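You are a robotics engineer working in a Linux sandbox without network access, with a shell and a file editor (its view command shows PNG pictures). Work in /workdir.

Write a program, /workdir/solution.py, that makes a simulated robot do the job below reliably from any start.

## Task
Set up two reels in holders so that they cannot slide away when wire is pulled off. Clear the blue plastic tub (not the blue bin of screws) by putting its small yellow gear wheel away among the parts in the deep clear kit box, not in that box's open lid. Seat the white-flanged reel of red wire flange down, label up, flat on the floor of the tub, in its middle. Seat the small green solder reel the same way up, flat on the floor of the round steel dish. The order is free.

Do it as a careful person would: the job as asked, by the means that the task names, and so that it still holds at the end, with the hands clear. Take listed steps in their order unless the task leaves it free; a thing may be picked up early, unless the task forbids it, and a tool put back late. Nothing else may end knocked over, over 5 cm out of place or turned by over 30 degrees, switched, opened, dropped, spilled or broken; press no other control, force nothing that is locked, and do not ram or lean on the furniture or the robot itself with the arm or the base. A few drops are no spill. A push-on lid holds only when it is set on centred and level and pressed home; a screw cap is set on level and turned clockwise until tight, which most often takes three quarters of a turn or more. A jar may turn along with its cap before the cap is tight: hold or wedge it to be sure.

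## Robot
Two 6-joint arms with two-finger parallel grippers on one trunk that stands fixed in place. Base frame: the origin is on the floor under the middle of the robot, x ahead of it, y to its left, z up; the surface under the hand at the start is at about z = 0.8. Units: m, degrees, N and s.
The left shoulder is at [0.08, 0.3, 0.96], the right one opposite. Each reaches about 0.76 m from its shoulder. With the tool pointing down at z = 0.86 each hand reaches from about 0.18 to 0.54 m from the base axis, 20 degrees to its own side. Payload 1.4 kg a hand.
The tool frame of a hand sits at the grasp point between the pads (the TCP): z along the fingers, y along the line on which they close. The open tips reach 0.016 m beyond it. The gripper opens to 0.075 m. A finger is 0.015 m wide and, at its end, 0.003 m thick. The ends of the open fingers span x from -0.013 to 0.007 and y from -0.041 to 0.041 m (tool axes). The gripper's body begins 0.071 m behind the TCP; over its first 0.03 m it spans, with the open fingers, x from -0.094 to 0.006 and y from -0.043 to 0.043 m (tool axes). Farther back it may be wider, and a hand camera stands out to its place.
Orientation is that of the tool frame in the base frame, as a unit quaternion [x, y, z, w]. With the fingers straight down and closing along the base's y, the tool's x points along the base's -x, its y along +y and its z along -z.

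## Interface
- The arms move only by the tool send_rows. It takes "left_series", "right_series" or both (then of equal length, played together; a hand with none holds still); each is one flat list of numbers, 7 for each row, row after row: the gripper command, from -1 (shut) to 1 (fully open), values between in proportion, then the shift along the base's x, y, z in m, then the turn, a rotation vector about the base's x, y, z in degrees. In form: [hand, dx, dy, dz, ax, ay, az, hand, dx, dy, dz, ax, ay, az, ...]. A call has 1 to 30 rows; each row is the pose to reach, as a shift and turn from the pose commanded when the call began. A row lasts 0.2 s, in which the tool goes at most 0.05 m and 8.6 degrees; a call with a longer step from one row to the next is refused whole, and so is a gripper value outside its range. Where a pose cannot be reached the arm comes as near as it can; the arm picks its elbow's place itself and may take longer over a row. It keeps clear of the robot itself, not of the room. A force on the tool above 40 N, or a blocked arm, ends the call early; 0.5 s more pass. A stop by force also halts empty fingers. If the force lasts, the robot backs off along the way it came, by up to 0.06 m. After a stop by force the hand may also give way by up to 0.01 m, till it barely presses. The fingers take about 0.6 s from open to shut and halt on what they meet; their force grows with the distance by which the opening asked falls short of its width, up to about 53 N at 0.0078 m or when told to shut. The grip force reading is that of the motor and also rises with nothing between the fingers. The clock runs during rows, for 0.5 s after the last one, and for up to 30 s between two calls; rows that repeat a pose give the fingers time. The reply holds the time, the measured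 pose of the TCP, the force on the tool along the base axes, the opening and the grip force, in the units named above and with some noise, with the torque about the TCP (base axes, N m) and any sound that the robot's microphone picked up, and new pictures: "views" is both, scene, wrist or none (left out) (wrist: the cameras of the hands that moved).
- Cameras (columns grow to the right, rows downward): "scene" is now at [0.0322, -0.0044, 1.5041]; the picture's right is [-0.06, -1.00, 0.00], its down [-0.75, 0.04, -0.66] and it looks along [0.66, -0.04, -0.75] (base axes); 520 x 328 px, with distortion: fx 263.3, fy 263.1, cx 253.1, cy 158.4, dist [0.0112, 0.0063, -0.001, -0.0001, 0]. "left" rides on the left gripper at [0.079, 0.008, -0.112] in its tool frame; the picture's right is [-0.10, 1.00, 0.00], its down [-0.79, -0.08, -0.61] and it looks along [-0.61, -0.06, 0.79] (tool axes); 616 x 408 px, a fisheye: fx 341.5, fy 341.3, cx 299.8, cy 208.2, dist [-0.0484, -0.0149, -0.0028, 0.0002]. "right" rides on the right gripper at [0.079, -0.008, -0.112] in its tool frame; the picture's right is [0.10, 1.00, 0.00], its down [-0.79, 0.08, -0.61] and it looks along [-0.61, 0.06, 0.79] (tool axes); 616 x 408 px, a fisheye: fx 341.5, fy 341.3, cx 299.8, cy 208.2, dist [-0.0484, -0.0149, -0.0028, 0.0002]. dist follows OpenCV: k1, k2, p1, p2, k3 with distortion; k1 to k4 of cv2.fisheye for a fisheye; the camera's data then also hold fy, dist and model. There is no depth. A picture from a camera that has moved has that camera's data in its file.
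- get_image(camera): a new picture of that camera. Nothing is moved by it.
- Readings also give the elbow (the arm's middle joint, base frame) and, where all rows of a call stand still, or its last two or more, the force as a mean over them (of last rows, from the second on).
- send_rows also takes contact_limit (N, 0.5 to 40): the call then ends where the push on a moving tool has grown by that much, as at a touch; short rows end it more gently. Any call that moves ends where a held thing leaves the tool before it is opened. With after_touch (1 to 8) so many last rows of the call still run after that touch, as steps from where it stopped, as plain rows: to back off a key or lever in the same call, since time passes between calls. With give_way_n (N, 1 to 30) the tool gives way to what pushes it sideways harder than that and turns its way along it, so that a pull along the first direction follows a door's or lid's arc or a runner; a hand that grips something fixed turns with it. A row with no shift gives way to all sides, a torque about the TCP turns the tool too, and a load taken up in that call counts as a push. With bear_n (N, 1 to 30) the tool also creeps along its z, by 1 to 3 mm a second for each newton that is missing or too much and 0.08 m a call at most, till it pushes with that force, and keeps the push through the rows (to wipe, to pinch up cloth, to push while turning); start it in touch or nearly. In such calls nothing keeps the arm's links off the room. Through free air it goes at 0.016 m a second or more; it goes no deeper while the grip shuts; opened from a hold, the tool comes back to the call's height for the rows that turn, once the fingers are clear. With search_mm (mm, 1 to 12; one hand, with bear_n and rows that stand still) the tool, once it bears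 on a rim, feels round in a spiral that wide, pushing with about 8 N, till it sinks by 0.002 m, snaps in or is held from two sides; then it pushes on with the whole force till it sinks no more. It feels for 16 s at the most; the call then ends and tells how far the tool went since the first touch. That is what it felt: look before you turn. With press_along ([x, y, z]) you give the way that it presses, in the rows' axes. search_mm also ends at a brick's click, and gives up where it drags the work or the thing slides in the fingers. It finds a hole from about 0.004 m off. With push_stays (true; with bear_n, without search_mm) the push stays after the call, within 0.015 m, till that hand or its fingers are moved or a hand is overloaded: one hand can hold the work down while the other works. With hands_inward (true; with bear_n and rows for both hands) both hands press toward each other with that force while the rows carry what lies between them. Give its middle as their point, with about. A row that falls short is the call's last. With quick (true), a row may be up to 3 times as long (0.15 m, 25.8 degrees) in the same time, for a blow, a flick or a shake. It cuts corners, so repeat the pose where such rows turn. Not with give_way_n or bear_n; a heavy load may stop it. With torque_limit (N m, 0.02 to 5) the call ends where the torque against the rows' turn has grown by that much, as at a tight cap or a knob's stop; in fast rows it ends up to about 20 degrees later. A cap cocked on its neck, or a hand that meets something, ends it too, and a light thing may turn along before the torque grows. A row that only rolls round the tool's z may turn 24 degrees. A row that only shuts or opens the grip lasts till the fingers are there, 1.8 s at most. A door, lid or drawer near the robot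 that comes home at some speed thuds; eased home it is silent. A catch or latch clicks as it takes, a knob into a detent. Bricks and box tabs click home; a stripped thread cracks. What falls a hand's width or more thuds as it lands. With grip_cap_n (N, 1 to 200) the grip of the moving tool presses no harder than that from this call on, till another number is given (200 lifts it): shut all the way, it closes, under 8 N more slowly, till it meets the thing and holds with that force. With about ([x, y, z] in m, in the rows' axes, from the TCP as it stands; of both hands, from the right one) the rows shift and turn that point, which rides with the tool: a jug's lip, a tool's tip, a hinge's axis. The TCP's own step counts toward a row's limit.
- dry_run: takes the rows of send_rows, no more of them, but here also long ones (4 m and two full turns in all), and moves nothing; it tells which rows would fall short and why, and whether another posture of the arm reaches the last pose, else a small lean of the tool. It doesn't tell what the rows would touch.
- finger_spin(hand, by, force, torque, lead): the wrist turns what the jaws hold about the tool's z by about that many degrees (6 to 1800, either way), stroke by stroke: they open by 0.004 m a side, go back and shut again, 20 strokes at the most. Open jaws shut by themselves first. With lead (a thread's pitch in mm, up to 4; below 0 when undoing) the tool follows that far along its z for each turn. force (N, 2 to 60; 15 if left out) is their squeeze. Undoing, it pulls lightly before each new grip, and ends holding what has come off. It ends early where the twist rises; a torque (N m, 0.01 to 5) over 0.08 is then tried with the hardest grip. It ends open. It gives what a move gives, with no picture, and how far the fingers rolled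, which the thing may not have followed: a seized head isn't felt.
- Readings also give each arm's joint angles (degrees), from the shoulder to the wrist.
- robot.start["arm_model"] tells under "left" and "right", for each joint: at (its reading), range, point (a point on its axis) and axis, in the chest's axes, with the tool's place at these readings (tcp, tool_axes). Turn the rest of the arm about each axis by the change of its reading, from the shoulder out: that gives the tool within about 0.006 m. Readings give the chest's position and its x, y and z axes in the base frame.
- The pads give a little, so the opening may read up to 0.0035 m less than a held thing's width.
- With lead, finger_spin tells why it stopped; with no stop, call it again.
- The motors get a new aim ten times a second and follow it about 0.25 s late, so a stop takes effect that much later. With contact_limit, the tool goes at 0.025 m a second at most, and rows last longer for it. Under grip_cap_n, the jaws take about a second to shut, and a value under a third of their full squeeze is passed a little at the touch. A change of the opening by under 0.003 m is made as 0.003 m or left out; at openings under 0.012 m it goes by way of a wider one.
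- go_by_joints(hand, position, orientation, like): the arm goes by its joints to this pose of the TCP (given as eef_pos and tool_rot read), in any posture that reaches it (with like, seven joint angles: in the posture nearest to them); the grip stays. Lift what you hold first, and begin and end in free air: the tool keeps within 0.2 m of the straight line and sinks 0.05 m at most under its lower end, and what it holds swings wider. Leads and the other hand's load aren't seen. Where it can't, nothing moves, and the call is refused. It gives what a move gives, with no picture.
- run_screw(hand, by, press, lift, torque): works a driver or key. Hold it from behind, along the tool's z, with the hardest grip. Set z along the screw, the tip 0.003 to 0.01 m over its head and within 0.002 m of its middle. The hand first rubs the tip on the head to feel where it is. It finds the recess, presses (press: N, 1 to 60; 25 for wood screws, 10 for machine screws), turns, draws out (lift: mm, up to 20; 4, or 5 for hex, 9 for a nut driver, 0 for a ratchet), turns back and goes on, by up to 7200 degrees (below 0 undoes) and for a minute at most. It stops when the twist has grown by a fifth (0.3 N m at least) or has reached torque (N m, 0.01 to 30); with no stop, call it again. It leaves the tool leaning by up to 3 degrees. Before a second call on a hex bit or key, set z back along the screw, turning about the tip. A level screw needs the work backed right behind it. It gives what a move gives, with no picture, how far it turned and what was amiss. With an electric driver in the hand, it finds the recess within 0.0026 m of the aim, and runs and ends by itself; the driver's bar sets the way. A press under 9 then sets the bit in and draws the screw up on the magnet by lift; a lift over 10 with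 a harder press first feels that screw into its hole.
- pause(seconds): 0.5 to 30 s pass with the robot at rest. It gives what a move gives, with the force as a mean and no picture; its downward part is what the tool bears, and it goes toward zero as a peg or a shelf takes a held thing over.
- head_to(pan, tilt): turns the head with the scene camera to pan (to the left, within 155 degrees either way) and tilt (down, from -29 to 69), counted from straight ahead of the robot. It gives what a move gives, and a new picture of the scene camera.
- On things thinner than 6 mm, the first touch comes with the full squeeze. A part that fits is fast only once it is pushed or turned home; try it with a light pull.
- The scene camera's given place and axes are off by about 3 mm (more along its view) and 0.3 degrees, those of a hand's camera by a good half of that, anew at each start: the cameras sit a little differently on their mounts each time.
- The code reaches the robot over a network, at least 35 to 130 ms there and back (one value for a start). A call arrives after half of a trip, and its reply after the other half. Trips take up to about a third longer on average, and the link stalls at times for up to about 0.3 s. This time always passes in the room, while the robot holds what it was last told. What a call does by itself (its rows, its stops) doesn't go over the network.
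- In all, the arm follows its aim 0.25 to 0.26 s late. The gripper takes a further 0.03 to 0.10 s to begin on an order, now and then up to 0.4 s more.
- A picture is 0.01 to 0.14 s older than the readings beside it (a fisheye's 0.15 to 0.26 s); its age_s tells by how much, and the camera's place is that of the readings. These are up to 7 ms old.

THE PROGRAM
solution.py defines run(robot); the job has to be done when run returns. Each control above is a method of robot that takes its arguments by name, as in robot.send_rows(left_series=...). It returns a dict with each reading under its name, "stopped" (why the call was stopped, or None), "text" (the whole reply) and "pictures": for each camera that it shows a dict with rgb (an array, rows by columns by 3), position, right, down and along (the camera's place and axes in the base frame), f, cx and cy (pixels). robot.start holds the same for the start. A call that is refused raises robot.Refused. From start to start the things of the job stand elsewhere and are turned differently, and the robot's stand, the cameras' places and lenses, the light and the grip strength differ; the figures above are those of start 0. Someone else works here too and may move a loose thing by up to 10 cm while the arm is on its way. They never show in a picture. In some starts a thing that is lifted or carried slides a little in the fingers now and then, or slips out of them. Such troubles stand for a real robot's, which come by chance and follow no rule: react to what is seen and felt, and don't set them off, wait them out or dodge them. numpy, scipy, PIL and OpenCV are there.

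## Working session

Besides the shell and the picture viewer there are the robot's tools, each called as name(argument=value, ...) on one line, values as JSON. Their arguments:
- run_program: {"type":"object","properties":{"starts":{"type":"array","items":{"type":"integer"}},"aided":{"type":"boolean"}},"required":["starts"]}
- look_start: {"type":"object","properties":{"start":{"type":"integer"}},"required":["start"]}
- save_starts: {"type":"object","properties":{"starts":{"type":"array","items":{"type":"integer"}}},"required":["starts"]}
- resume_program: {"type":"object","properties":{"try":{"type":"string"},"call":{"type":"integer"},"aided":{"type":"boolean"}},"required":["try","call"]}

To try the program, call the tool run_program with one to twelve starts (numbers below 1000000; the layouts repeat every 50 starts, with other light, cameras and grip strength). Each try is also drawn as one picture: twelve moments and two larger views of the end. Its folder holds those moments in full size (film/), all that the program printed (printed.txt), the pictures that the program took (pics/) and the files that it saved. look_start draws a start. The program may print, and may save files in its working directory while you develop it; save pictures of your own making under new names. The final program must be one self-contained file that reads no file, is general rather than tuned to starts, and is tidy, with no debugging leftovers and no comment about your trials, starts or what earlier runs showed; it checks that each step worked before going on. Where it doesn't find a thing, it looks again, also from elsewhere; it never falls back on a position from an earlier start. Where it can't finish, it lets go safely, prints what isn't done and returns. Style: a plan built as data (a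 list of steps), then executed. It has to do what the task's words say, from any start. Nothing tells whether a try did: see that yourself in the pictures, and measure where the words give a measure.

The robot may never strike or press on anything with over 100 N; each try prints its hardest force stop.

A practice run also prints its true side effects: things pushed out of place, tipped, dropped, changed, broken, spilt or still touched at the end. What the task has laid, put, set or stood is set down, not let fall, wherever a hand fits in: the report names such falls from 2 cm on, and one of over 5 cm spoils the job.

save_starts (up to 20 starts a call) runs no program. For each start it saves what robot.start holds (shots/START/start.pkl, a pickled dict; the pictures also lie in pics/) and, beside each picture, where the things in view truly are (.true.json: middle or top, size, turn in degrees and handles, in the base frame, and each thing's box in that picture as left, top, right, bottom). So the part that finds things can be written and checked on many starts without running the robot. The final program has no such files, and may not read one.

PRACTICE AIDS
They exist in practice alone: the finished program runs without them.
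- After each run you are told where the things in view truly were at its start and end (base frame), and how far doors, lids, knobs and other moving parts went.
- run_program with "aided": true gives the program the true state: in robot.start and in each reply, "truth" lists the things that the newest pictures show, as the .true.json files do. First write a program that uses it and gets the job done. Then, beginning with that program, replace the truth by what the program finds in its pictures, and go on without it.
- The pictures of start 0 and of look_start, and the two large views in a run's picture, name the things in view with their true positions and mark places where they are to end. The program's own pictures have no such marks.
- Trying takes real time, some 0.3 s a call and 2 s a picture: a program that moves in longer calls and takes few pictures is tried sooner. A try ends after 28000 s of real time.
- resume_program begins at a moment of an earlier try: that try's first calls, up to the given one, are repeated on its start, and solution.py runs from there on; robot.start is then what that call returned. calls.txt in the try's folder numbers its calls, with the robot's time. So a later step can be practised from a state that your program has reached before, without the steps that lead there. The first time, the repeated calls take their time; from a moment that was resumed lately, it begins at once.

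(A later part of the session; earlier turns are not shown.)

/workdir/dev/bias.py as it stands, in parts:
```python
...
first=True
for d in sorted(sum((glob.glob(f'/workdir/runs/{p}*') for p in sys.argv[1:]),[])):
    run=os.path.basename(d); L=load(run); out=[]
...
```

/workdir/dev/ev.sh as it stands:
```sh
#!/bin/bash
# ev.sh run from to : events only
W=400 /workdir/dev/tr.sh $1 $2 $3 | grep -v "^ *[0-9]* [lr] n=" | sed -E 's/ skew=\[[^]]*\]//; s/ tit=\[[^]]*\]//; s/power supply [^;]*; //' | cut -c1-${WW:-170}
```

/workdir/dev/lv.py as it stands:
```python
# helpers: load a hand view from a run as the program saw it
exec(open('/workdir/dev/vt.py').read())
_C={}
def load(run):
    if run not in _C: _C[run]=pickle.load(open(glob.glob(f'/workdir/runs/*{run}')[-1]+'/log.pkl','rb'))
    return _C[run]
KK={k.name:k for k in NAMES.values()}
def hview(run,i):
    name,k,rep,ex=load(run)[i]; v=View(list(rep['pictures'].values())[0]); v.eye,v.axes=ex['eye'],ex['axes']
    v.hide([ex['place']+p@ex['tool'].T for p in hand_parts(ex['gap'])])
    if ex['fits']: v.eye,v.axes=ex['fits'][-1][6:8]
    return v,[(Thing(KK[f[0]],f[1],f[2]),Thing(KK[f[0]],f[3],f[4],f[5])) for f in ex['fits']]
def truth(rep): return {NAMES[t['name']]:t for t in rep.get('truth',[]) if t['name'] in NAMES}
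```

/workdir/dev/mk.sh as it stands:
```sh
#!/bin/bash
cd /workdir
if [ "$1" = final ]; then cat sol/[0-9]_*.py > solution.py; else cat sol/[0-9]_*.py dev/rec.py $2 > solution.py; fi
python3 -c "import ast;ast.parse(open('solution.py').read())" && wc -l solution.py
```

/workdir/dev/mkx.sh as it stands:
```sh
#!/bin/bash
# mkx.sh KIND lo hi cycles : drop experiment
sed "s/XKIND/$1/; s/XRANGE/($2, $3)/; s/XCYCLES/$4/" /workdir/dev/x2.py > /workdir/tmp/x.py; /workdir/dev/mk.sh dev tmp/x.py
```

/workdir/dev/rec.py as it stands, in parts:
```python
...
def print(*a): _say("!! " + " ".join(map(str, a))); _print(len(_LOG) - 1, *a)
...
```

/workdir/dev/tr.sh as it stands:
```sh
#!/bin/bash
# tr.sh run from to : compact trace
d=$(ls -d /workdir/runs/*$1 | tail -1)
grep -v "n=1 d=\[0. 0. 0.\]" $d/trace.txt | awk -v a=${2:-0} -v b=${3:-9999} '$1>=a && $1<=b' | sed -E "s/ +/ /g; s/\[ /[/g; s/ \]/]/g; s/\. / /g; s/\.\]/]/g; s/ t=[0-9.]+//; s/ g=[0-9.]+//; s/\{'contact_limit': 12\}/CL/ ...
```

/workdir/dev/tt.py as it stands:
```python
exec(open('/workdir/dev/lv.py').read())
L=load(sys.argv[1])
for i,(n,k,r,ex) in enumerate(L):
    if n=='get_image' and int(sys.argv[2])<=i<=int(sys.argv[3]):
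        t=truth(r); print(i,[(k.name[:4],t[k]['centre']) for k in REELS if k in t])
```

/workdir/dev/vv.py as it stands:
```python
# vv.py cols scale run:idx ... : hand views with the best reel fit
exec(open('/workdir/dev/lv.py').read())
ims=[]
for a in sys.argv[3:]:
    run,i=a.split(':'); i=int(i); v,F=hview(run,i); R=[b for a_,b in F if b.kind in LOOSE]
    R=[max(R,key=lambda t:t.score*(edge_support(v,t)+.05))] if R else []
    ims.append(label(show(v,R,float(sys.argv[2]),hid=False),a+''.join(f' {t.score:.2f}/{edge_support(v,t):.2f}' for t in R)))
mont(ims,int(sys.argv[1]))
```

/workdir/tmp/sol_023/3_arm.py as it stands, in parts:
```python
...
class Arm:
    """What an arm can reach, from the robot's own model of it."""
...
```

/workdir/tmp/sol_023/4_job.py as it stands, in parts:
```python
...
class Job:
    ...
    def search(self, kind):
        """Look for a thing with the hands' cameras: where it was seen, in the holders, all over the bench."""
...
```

View /workdir/tmp/m.png

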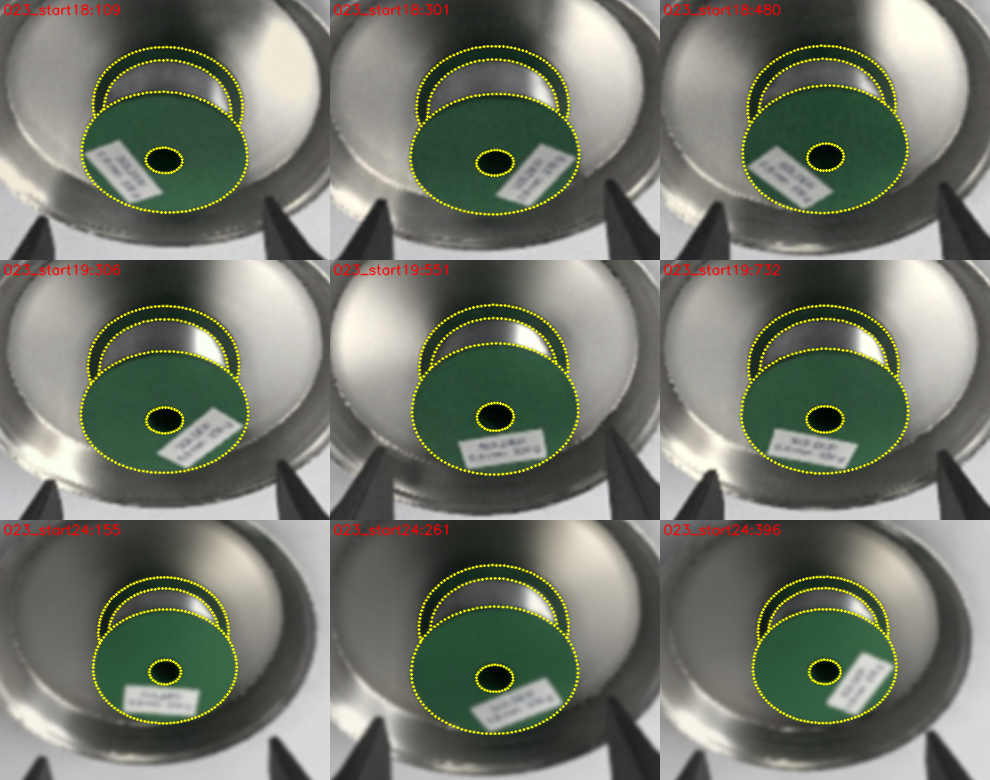

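```bash
cd /workdir && dev/mkx.sh WIRE 0.015 0.075 3
```

```text
1655 solution.py
```

run_program(starts=[21,26,29], aided=true)

```text
start 21: the program ran to its end; ended at 391 s after 273 calls; force stops 0; side effects: wire reel red tipped; picture: runs/024_start21/film.png
truly, at the start (base frame, m): gear wheel middle [0.53, -0.08, 0.809], turned -180.0 degrees; deep kit box middle [0.764, -0.085, 0.827], turned 157.0 degrees; wire reel middle [0.446, -0.235, 0.822], turned 65.0 degrees; plastic cell tub middle [0.53, -0.08, 0.818], turned -180.0 degrees; solder reel middle [0.42, 0.066, 0.813], turned -143.0 degrees; dish top [0.57, 0.192, 0.814], turned -96.0 degrees; marker pen middle [0.38, -0.41, 0.809], turned -100.0 degrees; voltage knob middle [0.533, -0.427, 0.884], turned to 0.0 degrees (shut 0.0, open 270.0); output button middle [0.571, -0.379, 0.829], slid to -0.0 (shut 0.0, open 0.003); supply power button middle [0.59, -0.346, 0.829], slid to -0.0 (shut 0.0, open 0.003); steel parts dish middle [0.57, 0.192, 0.815], turned -96.0 degrees; cross screwdriver middle [0.608, 0.385, 0.815], turned -87.0 degrees; bench power supply middle [0.611, -0.42, 0.864], turned -120.0 degrees; masking tape middle [0.45, -0.57, 0.812], turned -180.0 degrees; hex key middle [0.657, 0.455, 0.802], turned -100.0 degrees; deep kit box catch middle [0.651, -0.084, 0.854], turned to 90.0 degrees (shut 0.0, open 90.0)
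truly, at the end (base frame, m): gear wheel middle [0.729, -0.094, 0.843], turned 180.0 degrees; deep kit box middle [0.764, -0.085, 0.827], turned 157.0 degrees; wire reel middle [0.535, -0.079, 0.838], turned 13.0 degrees; plastic cell tub middle [0.536, -0.078, 0.818], turned -169.0 degrees; solder reel middle [0.42, 0.066, 0.813], turned -143.0 degrees; dish top [0.57, 0.192, 0.814], turned -96.0 degrees; marker pen middle [0.38, -0.41, 0.809], turned -100.0 degrees; voltage knob middle [0.533, -0.427, 0.884], turned to 0.0 degrees (shut 0.0, open 270.0); masking tape middle [0.45, -0.57, 0.812], turned -180.0 degrees; output button middle [0.571, -0.379, 0.829], slid to -0.0 (shut 0.0, open 0.003); supply power button middle [0.59, -0.346, 0.829], slid to -0.0 (shut 0.0, open 0.003); bench power supply middle [0.611, -0.42, 0.864], turned -120.0 degrees; wire offcut middle [0.432, -0.715, 0.802], turned -80.0 degrees; cross screwdriver middle [0.608, 0.385, 0.815], turned -87.0 degrees; steel parts dish middle [0.57, 0.192, 0.815], turned -96.0 degrees; hex key middle [0.657, 0.455, 0.802], turned -100.0 degrees
truly, parts that move: voltage knob turns from 0 (shut) to 270 (open) degrees: 0 at the start, 0 to 0 on the way, 0 at the end; output button slides from 0 (shut) to 3 (open) mm: -0 at the start, -0 to -0 on the way, -0 at the end; supply power button slides from 0 (shut) to 3 (open) mm: -0 at the start, -0 to -0 on the way, -0 at the end; deep kit box catch turns from 0 (shut) to 90 (open) degrees: 90 at the start, 90 to 90 on the way, 90 at the end; deep kit box catch turns from 0 (shut) to 90 (open) degrees: 90 at the start, 90 to 90 on the way, 90 at the end; deep kit box catch turns from 0 (shut) to 90 (open) degrees: 90 at the start, 90 to 90 on the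 way, 90 at the end; thumb stick turns from -25 (shut) to 25 (open) degrees: -0 at the start, -0 to -0 on the way, -0 at the end; servo horn turns from -90 (shut) to 90 (open) degrees: -0 at the start, -0 to -0 on the way, -0 at the end
110 DROP 18 mm off, foot [536.5 -90.6 870.6]
112 wire reel in the tub, try 1: the wire reel slipped out of the fingers
158 wire reel in the tub, try 2: the wire reel doesn't show in the right hand's camera
209 wire reel in the tub, try 3: the wire reel doesn't show in the right hand's camera
245 wire reel in the tub, try 4: no hand can get at the wire reel
264 wire reel in the tub, try 5: no hand can get at the wire reel
273 CYCLE 0 ['no hand can get at the wire reel']

start 26: the program ran to its end; ended at 460 s after 354 calls; force stops 0; side effects: wire reel red tipped; picture: runs/024_start26/film.png
truly, at the start (base frame, m): gear wheel middle [0.48, -0.08, 0.809], turned -180.0 degrees; deep kit box middle [0.714, -0.085, 0.827], turned 157.0 degrees; wire reel middle [0.526, -0.244, 0.822], turned 50.0 degrees; plastic cell tub middle [0.48, -0.08, 0.818], turned -180.0 degrees; solder reel middle [0.417, 0.248, 0.813], turned 114.0 degrees; dish top [0.561, 0.196, 0.814], turned -3.0 degrees; marker pen middle [0.33, -0.41, 0.809], turned -100.0 degrees; voltage knob middle [0.483, -0.427, 0.884], turned to 0.0 degrees (shut 0.0, open 270.0); supply power button middle [0.54, -0.346, 0.829], slid to -0.0 (shut 0.0, open 0.003); cross screwdriver middle [0.558, 0.385, 0.815], turned -87.0 degrees; steel parts dish middle [0.561, 0.196, 0.815], turned -3.0 degrees; bench power supply middle [0.561, -0.42, 0.864], turned -120.0 degrees; hex key middle [0.607, 0.455, 0.802], turned -100.0 degrees; masking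 tape middle [0.4, -0.57, 0.812], turned -180.0 degrees; deep kit box catch middle [0.601, -0.084, 0.854], turned to 90.0 degrees (shut 0.0, open 90.0); servo plug middle [0.616, -0.088, 0.857], turned 167.0 degrees
truly, at the end (base frame, m): gear wheel middle [0.675, -0.1, 0.844], turned 179.0 degrees; deep kit box middle [0.714, -0.085, 0.827], turned 157.0 degrees; wire reel middle [0.373, -0.236, 0.834], turned 14.0 degrees; plastic cell tub middle [0.479, -0.074, 0.818], turned 180.0 degrees; solder reel middle [0.417, 0.248, 0.813], turned 114.0 degrees; dish top [0.561, 0.196, 0.814], turned -3.0 degrees; marker pen middle [0.33, -0.41, 0.809], turned -100.0 degrees; voltage knob middle [0.485, -0.428, 0.884], turned to 0.0 degrees (shut 0.0, open 270.0); masking tape middle [0.4, -0.57, 0.812], turned -180.0 degrees; output button middle [0.523, -0.38, 0.829], slid to -0.0 (shut 0.0, open 0.003); bench power supply middle [0.562, -0.421, 0.864], turned -120.0 degrees; supply power button middle [0.541, -0.347, 0.829], slid to -0.0 (shut 0.0, open 0.003); cross screwdriver middle [0.558, 0.385, 0.815], turned -87.0 degrees; wire offcut middle [0.382, -0.715, 0.802], turned -80.0 degrees; wire offcut middle [0.451, -0.692, 0.802], turned -150.0 degrees; hex key middle [0.607, 0.455, 0.802], turned -100.0 degrees
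truly, parts that move: voltage knob turns from 0 (shut) to 270 (open) degrees: 0 at the start, 0 to 0 on the way, 0 at the end; supply power button slides from 0 (shut) to 3 (open) mm: -0 at the start, -0 to -0 on the way, -0 at the end; deep kit box catch turns from 0 (shut) to 90 (open) degrees: 90 at the start, 90 to 90 on the way, 90 at the end; servo horn turns from -90 (shut) to 90 (open) degrees: -0 at the start, -0 to -0 on the way, -0 at the end; output button slides from 0 (shut) to 3 (open) mm: -0 at the start, -0 to -0 on the way, -0 at the end; deep kit box catch turns from 0 (shut) to 90 (open) degrees: 90 at the start, 90 to 90 on the way, 90 at the end; deep kit box catch turns from 0 (shut) to 90 (open) degrees: 90 at the start, 90 to 90 on the way, 90 at the end; thumb stick turns from -25 (shut) to 25 (open) degrees: -0 at the start, -0 to -0 on the way, -0 at the end
109 DROP 68 mm off, foot [ 484.2 -142.   865.8]
111 wire reel in the tub, try 1: the wire reel slipped out of the fingers
210 wire reel in the tub, try 2: the right hand met something
252 wire reel in the tub, try 3: the right hand met something
295 wire reel in the tub, try 4: the right hand met something
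340 wire reel in the tub, try 5: the right hand met something
354 CYCLE 0 ['the right hand met something']

start 29: the program ran to its end; ended at 757 s after 693 calls; force stops 0; side effects: none; picture: runs/024_start29/film.png
truly, at the start (base frame, m): gear wheel middle [0.53, -0.13, 0.809], turned -180.0 degrees; deep kit box middle [0.764, -0.135, 0.827], turned 157.0 degrees; wire reel middle [0.398, -0.235, 0.822], turned -118.0 degrees; plastic cell tub middle [0.53, -0.13, 0.818], turned -180.0 degrees; solder reel middle [0.387, 0.145, 0.813], turned -144.0 degrees; dish top [0.522, 0.037, 0.814], turned 101.0 degrees; marker pen middle [0.38, -0.46, 0.809], turned -100.0 degrees; supply power button middle [0.59, -0.396, 0.829], slid to -0.0 (shut 0.0, open 0.003); voltage knob middle [0.533, -0.477, 0.884], turned to 0.0 degrees (shut 0.0, open 270.0); output button middle [0.571, -0.429, 0.829], slid to -0.0 (shut 0.0, open 0.003); cross screwdriver middle [0.608, 0.335, 0.815], turned -87.0 degrees; hex key middle [0.657, 0.405, 0.802], turned -100.0 degrees; bench power supply middle [0.611, -0.47, 0.864], turned -120.0 degrees; steel parts dish middle [0.522, 0.037, 0.815], turned 101.0 degrees; deep kit box catch middle [0.651, -0.134, 0.854], turned to 90.0 degrees (shut 0.0, open 90.0); servo plug middle [0.666, -0.138, 0.857], turned 167.0 degrees
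truly, at the end (base frame, m): gear wheel middle [0.729, -0.143, 0.843], turned -172.0 degrees; deep kit box middle [0.764, -0.135, 0.827], turned 157.0 degrees; wire reel middle [0.53, -0.125, 0.826], turned 22.0 degrees; plastic cell tub middle [0.532, -0.123, 0.818], turned 179.0 degrees; solder reel middle [0.387, 0.145, 0.813], turned -144.0 degrees; dish top [0.522, 0.037, 0.814], turned 101.0 degrees; marker pen middle [0.38, -0.46, 0.809], turned -100.0 degrees; voltage knob middle [0.533, -0.477, 0.884], turned to 0.0 degrees (shut 0.0, open 270.0); masking tape middle [0.45, -0.62, 0.812], turned -180.0 degrees; output button middle [0.571, -0.429, 0.829], slid to -0.0 (shut 0.0, open 0.003); bench power supply middle [0.611, -0.47, 0.864], turned -120.0 degrees; cross screwdriver middle [0.608, 0.335, 0.815], turned -87.0 degrees; wire offcut middle [0.432, -0.765, 0.802], turned -80.0 degrees; hex key middle [0.657, 0.405, 0.802], turned -100.0 degrees
truly, parts that move: supply power button slides from 0 (shut) to 3 (open) mm: -0 at the start, -0 to -0 on the way, -0 at the end; voltage knob turns from 0 (shut) to 270 (open) degrees: 0 at the start, 0 to 0 on the way, 0 at the end; output button slides from 0 (shut) to 3 (open) mm: -0 at the start, -0 to -0 on the way, -0 at the end; deep kit box catch turns from 0 (shut) to 90 (open) degrees: 90 at the start, 90 to 90 on the way, 90 at the end; deep kit box catch turns from 0 (shut) to 90 (open) degrees: 90 at the start, 90 to 90 on the way, 90 at the end; deep kit box catch turns from 0 (shut) to 90 (open) degrees: 90 at the start, 90 to 90 on the way, 90 at the end; thumb stick turns from -25 (shut) to 25 (open) degrees: -0 at the start, -0 to -0 on the way, -0 at the end; servo horn turns from -90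 (shut) to 90 (open) degrees: -0 at the start, -0 to -0 on the way, -0 at the end
112 DROP 67 mm off, foot [ 475.8 -138.4  853.6]
114 wire reel in the tub, try 1: the wire reel slipped out of the fingers
169 wire reel in the tub, try 2: the wire reel doesn't show in the right hand's camera
214 wire reel in the tub, try 3: the wire reel doesn't show in the right hand's camera
384 CYCLE 0 ok
388 wire reel in the tub, try 1: the wire reel doesn't show in the right hand's camera
450 DROP 55 mm off, foot [ 501.  -167.2  856.8]
452 wire reel in the tub, try 2: the wire reel slipped out of the fingers
530 CYCLE 1 ok
574 DROP 41 mm off, foot [ 503.3 -154.6  853.8]
576 wire reel in the tub, try 1: the wire reel slipped out of the fingers
693 CYCLE 2 ok
```

```bash
cd /workdir; dev/ev.sh 024_start26 112 254 | cut -c1-190; python3 dev/tt.py 024_start26 112 254 | awk 'NR%3==1'
```

```text
117 SURVEY kit box [710.5 -85.3 812.4] 0.69; tub [484.5 -73.9 801.5] 0.86; dish [569 197 800] 0.45; wire reel [530.3 -205.5 800] 0.53; solder reel [422.4 250.4 800] 0.63;
117 == search
117 == peek
120 == set_right
120 == inspect
120 == peek
125 fallen True s=0.98/0.67 mid=[500.6 -191.8 832.9] moved=[-1.3 -11.4 -0.6] up=[-13.7 99 1.5]
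127 INSPECT mid=[500.6 -191.8 832.9] up=[13.7 -99 -1.5]
127 best_grasp left cost=1328.2 head=42 tilt=65 roll=-73
127 best_grasp right cost=22.6 head=55 tilt=45 roll=-52
127 best_grasp left cost=1508.1 head=48 tilt=91 roll=-89
127 best_grasp right cost=21.7 head=55 tilt=45 roll=-52
127 best_grasp left cost=17.6 head=-66 tilt=47 roll=24
127 best_grasp right cost=10.3 head=-79 tilt=29 roll=-176
127 == approach
127 best_grasp left cost=17.6 head=-66 tilt=47 roll=24
127 best_grasp right cost=10.3 head=-79 tilt=29 roll=-176
133 fallen True s=0.97/0.46 mid=[498.2 -180.1 835.2] moved=[-2.4 11.7 2.3] up=[-14.5 98.9 0.2]
133 best_grasp right cost=12.4 head=-80 tilt=30 roll=-178
133 == straddle
139 fallen True s=0.95/0.47 mid=[497.5 -178.4 838.4] moved=[-0.7 1.7 3.1] up=[-15.3 98.8 -1.9]
146 fallen True s=0.94/0.44 mid=[500.7 -177.8 837.1] moved=[3.2 0.5 -1.3] up=[-20.3 97.8 -5.2]
146 == pick
152 held s=0.98 top=[-2.8 0.4 -0.4] up=[-51.2 5.9 -25.1] foot=[503.8 -200.6 847.5] lean=93.6
152 == carry
152 best_release right cost=0.8 head=-69 tilt=16 roll=-162
161 held s=0.97 top=[-3 0.4 -0.5] up=[-51.1 5.9 -25.2] foot=[374.8 -251.7 875.3] lean=79.8
161 best_release right cost=0.8 head=-68 tilt=16 roll=-162
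161 == put
166 held s=0.97 top=[-2.9 0.8 -0.5] up=[-50.9 5.8 -25.7] foot=[372.8 -252 855.8] lean=79.5
170 held s=0.98 top=[-2.9 0.9 -0.5] up=[-50.7 5.9 -26.1] foot=[372.3 -252.5 843.6] lean=79.3
173 held s=0.97 top=[-3.1 0.9 -0.4] up=[-50.9 6 -25.7] foot=[374.1 -253.7 837.1] lean=80.3
173 == let_go
180 == inspect
180 == peek
190 fallen True s=0.98/0.71 mid=[369.9 -242.9 830.9] moved=[0.2 -10.9 -10] up=[-19.2 98.1 0.9]
192 INSPECT mid=[369.9 -242.9 830.9] up=[19.2 -98.1 -0.9]
192 best_grasp left cost=1515.9 head=41 tilt=94 roll=-92
192 best_grasp right cost=5.4 head=103 tilt=41 roll=-178
192 best_grasp left cost=1848.4 head=66 tilt=90 roll=-89
192 best_grasp right cost=6.7 head=103 tilt=41 roll=-178
192 best_grasp left cost=20.6 head=-78 tilt=60 roll=2
192 best_grasp right cost=6.8 head=-79 tilt=39 roll=180
192 == approach
192 best_grasp left cost=1515.9 head=41 tilt=94 roll=-92
192 best_grasp right cost=5.4 head=103 tilt=41 roll=-178
199 fallen True s=0.98/0.63 mid=[367.4 -234.9 822.1] moved=[-2.6 8 -8.8] up=[22.2 -97.5 2.6]
199 best_grasp right cost=5.5 head=105 tilt=39 roll=-177
199 == straddle
210 !! wire reel in the tub, try 2: the right hand met something
224 SURVEY kit box [710 -85.4 812.4] 0.68; tub [484.6 -73.9 801.5] 0.85; dish [569 197 800] 0.46; wire reel [377.8 -219.3 821.6] 0.90; solder reel [422.5 250.3 800] 0.63;
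224 == search
224 == peek
227 == set_right
227 == inspect
227 == peek
233 fallen True s=0.97/0.72 mid=[371.5 -241.8 833.2] moved=[-3.7 -7.1 -1.7] up=[19.2 -98.1 -1.1]
235 INSPECT mid=[371.5 -241.8 833.2] up=[19.2 -98.1 -1.1]
235 best_grasp left cost=1501.3 head=41 tilt=94 roll=-92
235 best_grasp right cost=5.4 head=103 tilt=41 roll=-178
235 best_grasp left cost=1798.0 head=66 tilt=90 roll=-89
235 best_grasp right cost=6.8 head=103 tilt=41 roll=-178
235 best_grasp left cost=16.2 head=-78 tilt=59 roll=2
235 best_grasp right cost=6.9 head=-79 tilt=39 roll=179
235 == approach
235 best_grasp left cost=1501.3 head=41 tilt=94 roll=-92
235 best_grasp right cost=5.4 head=103 tilt=41 roll=-178
241 fallen True s=0.97/0.58 mid=[367.4 -234.8 822.1] moved=[-4.1 7.1 -11] up=[22.1 -97.5 2.5]
241 best_grasp right cost=5.5 head=105 tilt=39 roll=-177
241 == straddle
252 !! wire reel in the tub, try 3: the right hand met something
120 [('wire', [0.499, -0.187, 0.835]), ('sold', [0.417, 0.248, 0.813])]
133 [('wire', [0.499, -0.187, 0.835]), ('sold', [0.417, 0.248, 0.813])]
152 [('wire', [0.501, -0.187, 0.842]), ('sold', [0.417, 0.248, 0.813])]
170 [('wire', [0.369, -0.237, 0.845]), ('sold', [0.417, 0.248, 0.813])]
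192 [('wire', [0.373, -0.236, 0.834]), ('sold', [0.417, 0.248, 0.813])]
233 [('wire', [0.373, -0.236, 0.834]), ('sold', [0.417, 0.248, 0.813])]
```

```bash
cd /workdir && W=200 dev/tr.sh 024_start26 196 211; python3 dev/vv.py 2 1.2 024_start26:190 024_start26:199; ls runs/024_start26/film | head -20
```

```text
196 l n=2 d=[-0.2 1.6 0.3] w=[-0.1 0.1 0.4] err=[0.4 0.1 -0.5] at=[257.8 419.2 1014.9] F=[-2 -2.4 -3] gap=75.0 
197 r n=18 d=[112.3 151.6 -132.3] w=[39.7 34.6 -56.3] err=[0.1 -2.4 4.9] at=[375.3 -271 895.4] F=[0 0.1 2.5] gap=75.0 
199 fallen True s=0.98/0.63 mid=[367.4 -234.9 822.1] moved=[-2.6 8 -8.8] up=[22.2 -97.5 2.6]
199 best_grasp right cost=5.5 head=105 tilt=39 roll=-177
199 == straddle
200 r n=3 d=[-3 18.5 0] w=[-0.8 0.4 2] err=[0.1 1.6 -2.9] at=[372.4 -250.9 892.5] F=[0.7 -1.5 0] gap=75.0 
201 r n=1 d=[-0 -0.2 -6] w=[-0.6 -0.7 0.2] err=[0.5 1.5 0.4] at=[372.9 -249.6 886.9] F=[5.2 -2.2 -0.6] gap=75.0 
202 r n=1 d=[-0.3 -1.3 -10] w=[-0.3 -0.3 0.3] err=[1.5 0.4 5.2] at=[374.1 -250.5 882.1] F=[1.1 -0.3 1.1] gap=75.0 
203 r n=1 d=[-1 -0.7 -6] w=[-0.2 0.4 0.2] err=[-0.5 -0.5 1.5] at=[372.6 -251.7 877.6] F=[0.1 0.5 1.6] gap=75.0 
204 r n=1 d=[-0.1 -0.3 -10] w=[0.1 0.3 0.1] err=[-0.8 0.8 -2.6] at=[371.7 -251.2 865] F=[-0.3 -0.4 1] gap=75.0 
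205 r n=1 d=[0.4 -0.9 -10] w=[-0.1 -0.1 0.1] err=[0.6 0.8 4.1] at=[372.7 -251.3 859.1] F=[0.2 -0.9 2.2] gap=75.0 
206 r n=1 d=[-0.2 -0.8 -6] w=[0.1 0 -0] err=[-0.2 -1.1 4.7] at=[372.3 -253.2 857.8] F=[-3.4 1.5 4.9] gap=75.0 
207 r n=1 d=[0 0.3 -5.4] w=[0.2 0 -0.1] err=[0.3 -0.2 4.7] at=[372.6 -253.1 857.1] F=[-2.3 0.6 6.3] gap=75.0 
208 r n=1 d=[-0.2 0.3 -4.7] w=[0.2 0.2 -0] err=[0.4 -0.5 4] at=[372.8 -253.3 856.4] F=[-1.2 -0.3 7.6] gap=75.0 
209 r n=1 d=[0 0.3 8] w=[0 0 0] err=[-0.1 -0.3 -7.4] at=[372.7 -253.3 857] F=[-4.6 2 4.8] gap=75.0 
210 r n=2 d=[0 0.8 -1.4] w=[0.3 0.5 -0.1] err=[-0 -0.8 1.3] at=[372.7 -253.3 856.9] F=[-4.5 1.7 5.7] gap=75.0 
210 !! wire reel in the tub, try 2: the right hand met something
211 r n=1 d=[0 0 6] w=[0 0 0] err=[-0.4 0.8 -5.4] at=[372.3 -252.5 857.5] F=[-7.4 2.3 4.8] gap=75.0 
00_0s.png
01_20s.png
02_55s.png
03_72s.png
04_95s.png
05_119s.png
06_168s.png
07_211s.png
08_264s.png
09_324s.png
10_415s.png
11_460s.png
```

View /workdir/runs/024_start26/film.png

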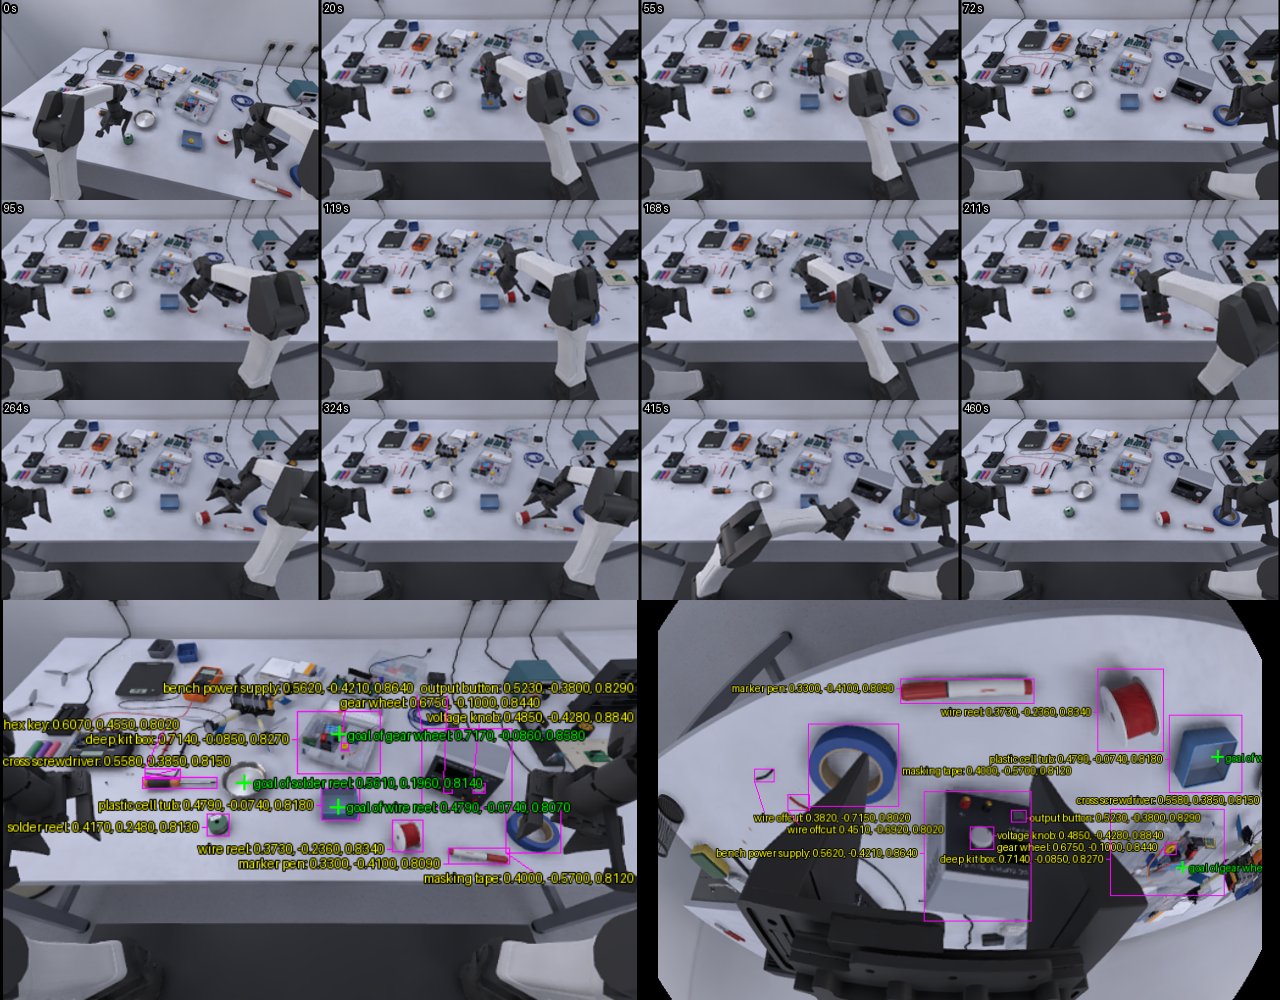

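```bash
cd /workdir && python3 - <<'E'
exec(open('/workdir/dev/lv.py').read())
L=load('024_start26')
for i in (204,206,208,210):
    r=L[i][2]; print(i,r['right_joint angles'],r['right_elbow'],r['right_moment'], [k for k in r if k not in L[201][2]])
print(L[208][2]['text'][:900])
print(L[0][2]['arm_model']['right']['range'])
for i in range(len(L)):
    for t in L[i][2].get('truth',[]):
        if t['name']=='bench power supply': print(i,t['centre'],end='; ')
E
```

```text
204 [-12.6, 35.8, 0.0, 99.6, 66.3, 60.0, 57.7] [0.2299, -0.338, 1.1739] [0.03, 0.08, -0.03] []
206 [-12.7, 36.6, 0.0, 99.9, 65.0, 60.4, 57.5] [0.2331, -0.339, 1.172] [0.04, 0.17, -0.06] ['the right forearm leant on something, up to 7 N']
208 [-12.7, 36.7, 0.0, 100.0, 64.5, 60.4, 57.4] [0.2331, -0.339, 1.172] [0.05, 0.36, 0.04] ['the right forearm leant on something, up to 13 N']
210 [-12.7, 36.7, 0.0, 100.0, 64.6, 60.4, 57.4] [0.2331, -0.339, 1.172] [0.05, 0.17, 0.0] ['the right forearm leant on something, up to 9 N']
t: 252.8
left_eef_pos: [0.2581, 0.4195, 1.0153]
left_tool_rot: [-0.168, 0.982, 0.015, 0.09]
left_wrist_force: [-2.2, -1.3, -1.5]
left_moment: [0.01, -0.02, 0.02]
left_finger_gap: 0.075
left_grip_force: 0.0
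left_joint angles: [-30.6, -8.4, 0.0, 103.4, 74.7, 87.9, -11.0]
left_elbow: [0.044, 0.291, 1.221]
right_eef_pos: [0.3728, -0.2533, 0.8564]
right_tool_rot: [0.584, 0.751, 0.165, -0.26]
right_wrist_force: [-1.2, -0.3, 7.6]
right_moment: [0.05, 0.36, 0.04]
right_finger_gap: 0.075
right_grip_force: 0.0
right_joint angles: [-12.7, 36.7, 0.0, 100.0, 64.5, 60.4, 57.4]
right_elbow: [0.2331, -0.339, 1.172]
right joints allow a turn about the tool's z of: [60.0, -180.0]
the right forearm leant on something, up to 13 N
chest position: [-0.0005, 0.0003, 0.9599]
chest axes: [[1.0, 0.0, 0.0005], [0.0, 1.0, -0.0002], [-0.0005, 0.0002, 1.0]]
head pan, tilt: [0.0, 54.1]
[[-148.0, 173.0], [-88.0, 118.0], [0.0, 0.0], [2.0, 175.0], [-88.0, 88.0], [2.0, 178.0], [-118.0, 118.0]]
0 [0.561, -0.42, 0.864]; 1 [0.561, -0.42, 0.864]; 2 [0.561, -0.42, 0.864]; 3 [0.561, -0.42, 0.864]; 4 [0.561, -0.42, 0.864]; 5 [0.561, -0.42, 0.864]; 66 [0.561, -0.42, 0.864]; 67 [0.561, -0.42, 0.864]; 68 [0.561, -0.42, 0.864]; 69 [0.561, -0.42, 0.864]; 70 [0.561, -0.42, 0.864]; 71 [0.561, -0.42, 0.864]; 72 [0.561, -0.42, 0.864]; 73 [0.561, -0.42, 0.864]; 74 [0.561, -0.42, 0.864]; 75 [0.561, -0.42, 0.864]; 76 [0.561, -0.42, 0.864]; 77 [0.561, -0.42, 0.864]; 78 [0.561, -0.42, 0.864]; 79 [0.561, -0.42, 0.864]; 80 [0.561, -0.42, 0.864]; 81 [0.561, -0.42, 0.864]; 82 [0.561, -0.42, 0.864]; 83 [0.561, -0.42, 0.864]; 84 [0.561, -0.42, 0.864]; 85 [0.561, -0.42, 0.864]; 86 [0.561, -0.42, 0.864]; 87 [0.561, -0.42, 0.864]; 88 [0.561, -0.42, 0.864]; 89 [0.561, -0.42, 0.864]; 90 [0.561, -0.42, 0.864]; 91 [0.561, -0.42, 0.864]; 92 [0.561, -0.42, 0.864]; 93 [0.561, -0.42, 0.864]; 94 [0.561, -0.42, 0.864]; 95 [0.561, -0.42, 0.864]; 96 [0.561, -0.42, 0.864]; 97 [0.561, -0.42, 0.864]; 98 [0.561, -0.42, 0.864]; 99 [0.561, -0.42, 0.864];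 100 [0.561, -0.42, 0.864]; 101 [0.561, -0.42, 0.864]; 102 [0.561, -0.42, 0.864]; 103 [0.561, -0.42, 0.864]; 104 [0.561, -0.42, 0.864]; 105 [0.561, -0.42, 0.864]; 106 [0.561, -0.42, 0.864]; 107 [0.561, -0.42, 0.864]; 108 [0.561, -0.42, 0.864]; 116 [0.561, -0.42, 0.864]; 117 [0.561, -0.42, 0.864]; 118 [0.561, -0.42, 0.864]; 119 [0.561, -0.42, 0.864]; 120 [0.561, -0.42, 0.864]; 121 [0.561, -0.42, 0.864]; 122 [0.561, -0.42, 0.864]; 130 [0.561, -0.42, 0.864]; 159 [0.561, -0.42, 0.864]; 160 [0.561, -0.42, 0.864]; 161 [0.561, -0.42, 0.864]; 162 [0.561, -0.42, 0.864]; 163 [0.561, -0.42, 0.864]; 164 [0.561, -0.42, 0.864]; 165 [0.561, -0.42, 0.864]; 166 [0.561, -0.42, 0.864]; 167 [0.561, -0.42, 0.864]; 168 [0.561, -0.42, 0.864]; 169 [0.561, -0.42, 0.864]; 170 [0.561, -0.42, 0.864]; 171 [0.561, -0.42, 0.864]; 172 [0.561, -0.42, 0.864]; 173 [0.561, -0.42, 0.864]; 174 [0.561, -0.42, 0.864]; 175 [0.561, -0.42, 0.864]; 176 [0.561, -0.42, 0.864]; 177 [0.561, -0.42, 0.864]; 178 [0.561, -0.42, 0.864]; 179 [0.561, -0.42, 0.864]; 180 [0.561, -0.42, 0.864]; 181 [0.561, -0.42, 0.864]; 182 [0.561, -0.42, 0.864]; 183 [0.561, -0.42, 0.864]; 184 [0.561, -0.42, 0.864]; 185 [0.561, -0.42, 0.864]; 186 [0.561, -0.42, 0.864]; 187 [0.561, -0.42, 0.864]; 188 [0.561, -0.42, 0.864]; 189 [0.561, -0.42, 0.864]; 190 [0.561, -0.42, 0.864]; 191 [0.561, -0.42, 0.864]; 192 [0.561, -0.42, 0.864]; 193 [0.561, -0.42, 0.864]; 194 [0.561, -0.42, 0.864]; 195 [0.561, -0.42, 0.864]; 196 [0.561, -0.42, 0.864]; 197 [0.561, -0.42, 0.864]; 198 [0.561, -0.42, 0.864]; 199 [0.561, -0.42, 0.864]; 200 [0.561, -0.42, 0.864]; 201 [0.561, -0.42, 0.864]; 202 [0.561, -0.42, 0.864]; 203 [0.561, -0.42, 0.864]; 204 [0.561, -0.42, 0.864]; 205 [0.561, -0.42, 0.864]; 206 [0.561, -0.42, 0.864]; 207 [0.561, -0.42, 0.864]; 208 [0.561, -0.42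, 0.864]; 209 [0.561, -0.42, 0.864]; 210 [0.561, -0.42, 0.864]; 211 [0.561, -0.42, 0.864]; 212 [0.561, -0.42, 0.864]; 213 [0.561, -0.42, 0.864]; 214 [0.561, -0.42, 0.864]; 215 [0.561, -0.42, 0.864]; 216 [0.561, -0.42, 0.864]; 217 [0.561, -0.42, 0.864]; 218 [0.561, -0.42, 0.864]; 219 [0.561, -0.42, 0.864]; 220 [0.561, -0.42, 0.864]; 221 [0.561, -0.42, 0.864]; 222 [0.561, -0.42, 0.864]; 223 [0.561, -0.42, 0.864]; 224 [0.561, -0.42, 0.864]; 225 [0.561, -0.42, 0.864]; 226 [0.561, -0.42, 0.864]; 227 [0.561, -0.42, 0.864]; 228 [0.561, -0.42, 0.864]; 229 [0.561, -0.42, 0.864]; 230 [0.561, -0.42, 0.864]; 231 [0.561, -0.42, 0.864]; 232 [0.561, -0.42, 0.864]; 233 [0.561, -0.42, 0.864]; 234 [0.561, -0.42, 0.864]; 235 [0.561, -0.42, 0.864]; 236 [0.561, -0.42, 0.864]; 237 [0.561, -0.42, 0.864]; 238 [0.561, -0.42, 0.864]; 239 [0.561, -0.42, 0.864]; 240 [0.561, -0.42, 0.864]; 241 [0.561, -0.42, 0.864]; 242 [0.561, -0.42, 0.864]; 243 [0.561, -0.42, 0.864]; 244 [0.561, -0.42, 0.864]; 245 [0.561, -0.42, 0.864]; 246 [0.561, -0.42, 0.864]; 247 [0.561, -0.42, 0.864]; 248 [0.561, -0.42, 0.864]; 249 [0.561, -0.42, 0.864]; 250 [0.561, -0.42, 0.864]; 251 [0.561, -0.42, 0.864]; 252 [0.561, -0.42, 0.864]; 253 [0.561, -0.42, 0.864]; 254 [0.561, -0.42, 0.864]; 255 [0.561, -0.42, 0.864]; 256 [0.561, -0.42, 0.864]; 257 [0.561, -0.42, 0.864]; 258 [0.561, -0.42, 0.864]; 259 [0.561, -0.42, 0.864]; 260 [0.561, -0.42, 0.864]; 261 [0.561, -0.42, 0.864]; 262 [0.561, -0.42, 0.864]; 263 [0.561, -0.42, 0.864]; 264 [0.561, -0.42, 0.864]; 265 [0.561, -0.42, 0.864]; 266 [0.561, -0.42, 0.864]; 267 [0.561, -0.42, 0.864]; 268 [0.561, -0.42, 0.864]; 269 [0.561, -0.42, 0.864]; 270 [0.561, -0.42, 0.864]; 271 [0.561, -0.42, 0.864]; 272 [0.561, -0.42, 0.864]; 273 [0.561, -0.42, 0.864]; 274 [0.561, -0.42, 0.864]; 275 [0.561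, -0.42, 0.864]; 276 [0.561, -0.42, 0.864]; 277 [0.561, -0.42, 0.864]; 278 [0.561, -0.42, 0.864]; 279 [0.561, -0.42, 0.864]; 280 [0.561, -0.42, 0.864]; 281 [0.561, -0.42, 0.864]; 282 [0.561, -0.42, 0.864]; 283 [0.561, -0.42, 0.864]; 284 [0.561, -0.42, 0.864]; 285 [0.561, -0.42, 0.864]; 286 [0.561, -0.42, 0.864]; 287 [0.561, -0.42, 0.864]; 288 [0.561, -0.42, 0.864]; 289 [0.561, -0.42, 0.864]; 290 [0.561, -0.42, 0.864]; 291 [0.561, -0.42, 0.864]; 292 [0.561, -0.42, 0.864]; 293 [0.561, -0.42, 0.864]; 294 [0.561, -0.42, 0.864]; 295 [0.561, -0.42, 0.864]; 296 [0.561, -0.42, 0.864]; 297 [0.561, -0.42, 0.864]; 298 [0.561, -0.42, 0.864]; 299 [0.561, -0.42, 0.864]; 300 [0.561, -0.42, 0.864]; 301 [0.561, -0.42, 0.864]; 302 [0.561, -0.42, 0.864]; 303 [0.561, -0.42, 0.864]; 304 [0.561, -0.42, 0.864]; 305 [0.561, -0.42, 0.864]; 306 [0.561, -0.42, 0.864]; 307 [0.561, -0.42, 0.864]; 308 [0.561, -0.42, 0.864]; 309 [0.561, -0.42, 0.864]; 310 [0.561, -0.42, 0.864]; 311 [0.561, -0.42, 0.864]; 312 [0.561, -0.42, 0.864]; 313 [0.561, -0.42, 0.864]; 314 [0.561, -0.42, 0.864]; 315 [0.561, -0.42, 0.864]; 316 [0.561, -0.42, 0.864]; 317 [0.561, -0.42, 0.864]; 318 [0.561, -0.42, 0.864]; 319 [0.561, -0.42, 0.864]; 320 [0.561, -0.42, 0.864]; 321 [0.561, -0.42, 0.864]; 322 [0.561, -0.42, 0.864]; 323 [0.561, -0.42, 0.864]; 324 [0.561, -0.42, 0.864]; 325 [0.561, -0.42, 0.864]; 326 [0.561, -0.42, 0.864]; 327 [0.561, -0.42, 0.864]; 328 [0.561, -0.42, 0.864]; 329 [0.561, -0.42, 0.864]; 330 [0.561, -0.42, 0.864]; 331 [0.561, -0.42, 0.864]; 332 [0.561, -0.42, 0.864]; 333 [0.561, -0.42, 0.864]; 334 [0.561, -0.42, 0.864]; 335 [0.561, -0.42, 0.864]; 336 [0.561, -0.42, 0.864]; 337 [0.561, -0.42, 0.864]; 338 [0.562, -0.421, 0.864]; 339 [0.562, -0.421, 0.864]; 340 [0.562, -0.421, 0.864]; 341 [0.562, -0.421, 0.864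]; 342 [0.562, -0.421, 0.864]; 343 [0.562, -0.421, 0.864]; 344 [0.562, -0.421, 0.864]; 345 [0.562, -0.421, 0.864]; 346 [0.562, -0.421, 0.864]; 347 [0.562, -0.421, 0.864]; 348 [0.562, -0.421, 0.864]; 349 [0.562, -0.421, 0.864]; 350 [0.562, -0.421, 0.864]; 351 [0.562, -0.421, 0.864]; 352 [0.562, -0.421, 0.864]; 353 [0.562, -0.421, 0.864]; 354 [0.562, -0.421, 0.864]; 
```

View /workdir/runs/024_start26/film/08_264s.png

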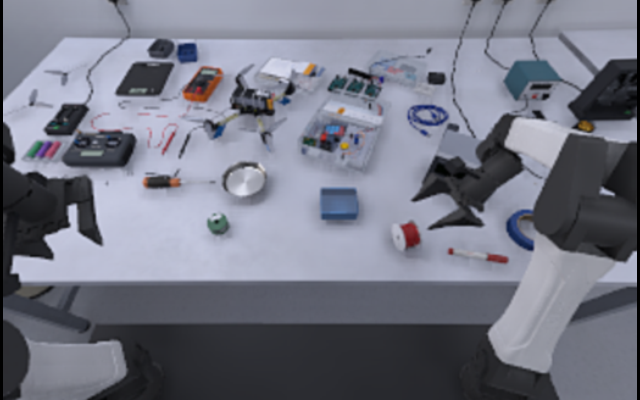

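View /workdir/tmp/m.png

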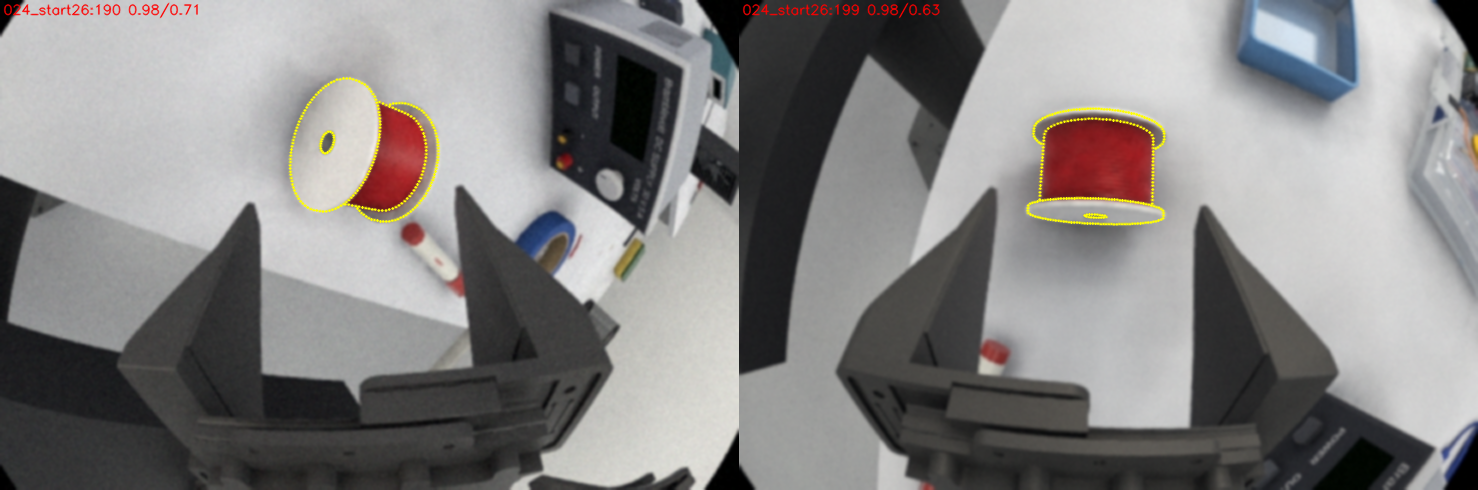

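```bash
cd /workdir && cat > dev/keys.py <<'E'
# keys.py PREFIX... : unusual reply keys (leaning, falling short, sounds)
import sys,glob,pickle,re,collections
for p in sys.argv[1:]:
  for d in sorted(glob.glob(f'/workdir/runs/{p}*')):
    try: L=pickle.load(open(d+'/log.pkl','rb'))
    except Exception: continue
    base=set(L[0][2]); c=collections.defaultdict(list)
    for i,(n,k,r,e) in enumerate(L):
        for key in r:
            if key not in base and not re.search('joints allow|truth',key): c[re.sub(r'[-\d.]+','#',key)].append((i,key))
    for k,v in c.items():
        if not re.search('mean|bear|crept',k): print(d.split('/')[-1],len(v),[i for i,_ in v][:8],v[-1][1][:140])
E
python3 dev/keys.py 020 021 023 024 | cut -c1-220 | head -70; python3 - <<'E'
exec(open('/workdir/dev/lv.py').read())
np.set_printoptions(precision=3)
L=load('024_start26'); r=L[0][2]; m=r['arm_model']['right']; a=Arm(m,np.array(r['chest position']))
print(np.array(m['point'])+r['chest position'], np.array(m['axis']), m['tcp'], a.hinge,a.drop,a.upper,a.fore,a.ahead)
E
```

```text
020_start14 33 [8, 16, 22, 32, 42, 49, 53, 68] taken
020_start14 1 [100] stopped in row 1 (right hand)
020_start18 26 [8, 16, 21, 30, 40, 43, 49, 65] taken
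020_start19 26 [8, 18, 24, 33, 44, 72, 77, 85] taken
020_start20 34 [9, 17, 22, 31, 42, 48, 55, 70] taken
020_start20 1 [171] stopped in row 5 (left hand)
020_start21 25 [8, 17, 22, 32, 43, 46, 70, 76] taken
020_start21 1 [52] right hand out of reach, approached as far as the arm can
020_start22 29 [8, 16, 22, 30, 41, 49, 70, 76] taken
020_start23 27 [8, 16, 21, 30, 40, 45, 51, 54] taken
020_start23 1 [163] stopped in row 10 (left hand)
020_start24 29 [8, 16, 19, 25, 34, 43, 46, 52] taken
021_start25 27 [9, 18, 23, 33, 43, 74, 79, 87] taken
021_start26 28 [8, 16, 21, 30, 40, 45, 49, 65] taken
021_start27 25 [8, 17, 20, 26, 35, 46, 50, 76] taken
021_start28 27 [8, 16, 19, 25, 34, 44, 50, 56] taken
021_start29 28 [9, 18, 23, 32, 44, 52, 74, 81] taken
021_start30 32 [8, 15, 21, 31, 42, 72, 77, 84] taken
021_start30 1 [102] stopped in row 5 (right hand)
021_start31 28 [9, 19, 26, 35, 46, 53, 59, 74] taken
021_start32 35 [9, 18, 23, 32, 42, 46, 71, 77] taken
023_start18 73 [8, 12, 19, 25, 32, 50, 53, 55] taken
023_start19 106 [8, 16, 25, 33, 39, 45, 66, 69] taken
023_start19 2 [133, 139] left hand out of reach, approached as far as the arm can
023_start19 1 [228] stopped in row 1 (left hand)
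023_start24 63 [9, 17, 23, 29, 49, 52, 54, 59] taken
024_start21 34 [9, 17, 23, 33, 43, 49, 72, 79] taken
024_start21 1 [54] right hand out of reach, approached as far as the arm can
024_start26 40 [8, 17, 22, 31, 41, 44, 48, 63] taken
024_start26 27 [206, 207, 208, 209, 210, 211, 212, 248] the right forearm leant on something, up to 6 N
024_start26 60 [291, 292, 293, 294, 295, 296, 297, 298] stops so far
024_start26 1 [291] stopped in row 1 (right hand)
024_start29 103 [9, 18, 21, 27, 37, 48, 78, 84] taken
024_start29 1 [285] right hand out of reach, approached as far as the arm can
[[ 0.06  -0.3    0.919]
 [ 0.08  -0.3    0.96 ]
 [ 0.08  -0.3    0.96 ]
 [ 0.199 -0.3    1.196]
 [ 0.441 -0.301  1.125]
 [ 0.481 -0.302  1.051]
 [ 0.442 -0.302  1.016]] [[ 0.     0.     1.   ]
 [ 0.004  1.     0.   ]
 [ 0.     0.     0.   ]
 [ 0.004  1.     0.   ]
 [ 0.004  1.     0.   ]
 [-1.     0.004 -0.006]
 [ 0.006 -0.005 -1.   ]] [0.3985, -0.3025, -0.0754] [-0.044  0.    -0.166] 0.07394389583361839 0.26403660731042583 0.25221399643953146 0.020000249998437525
```

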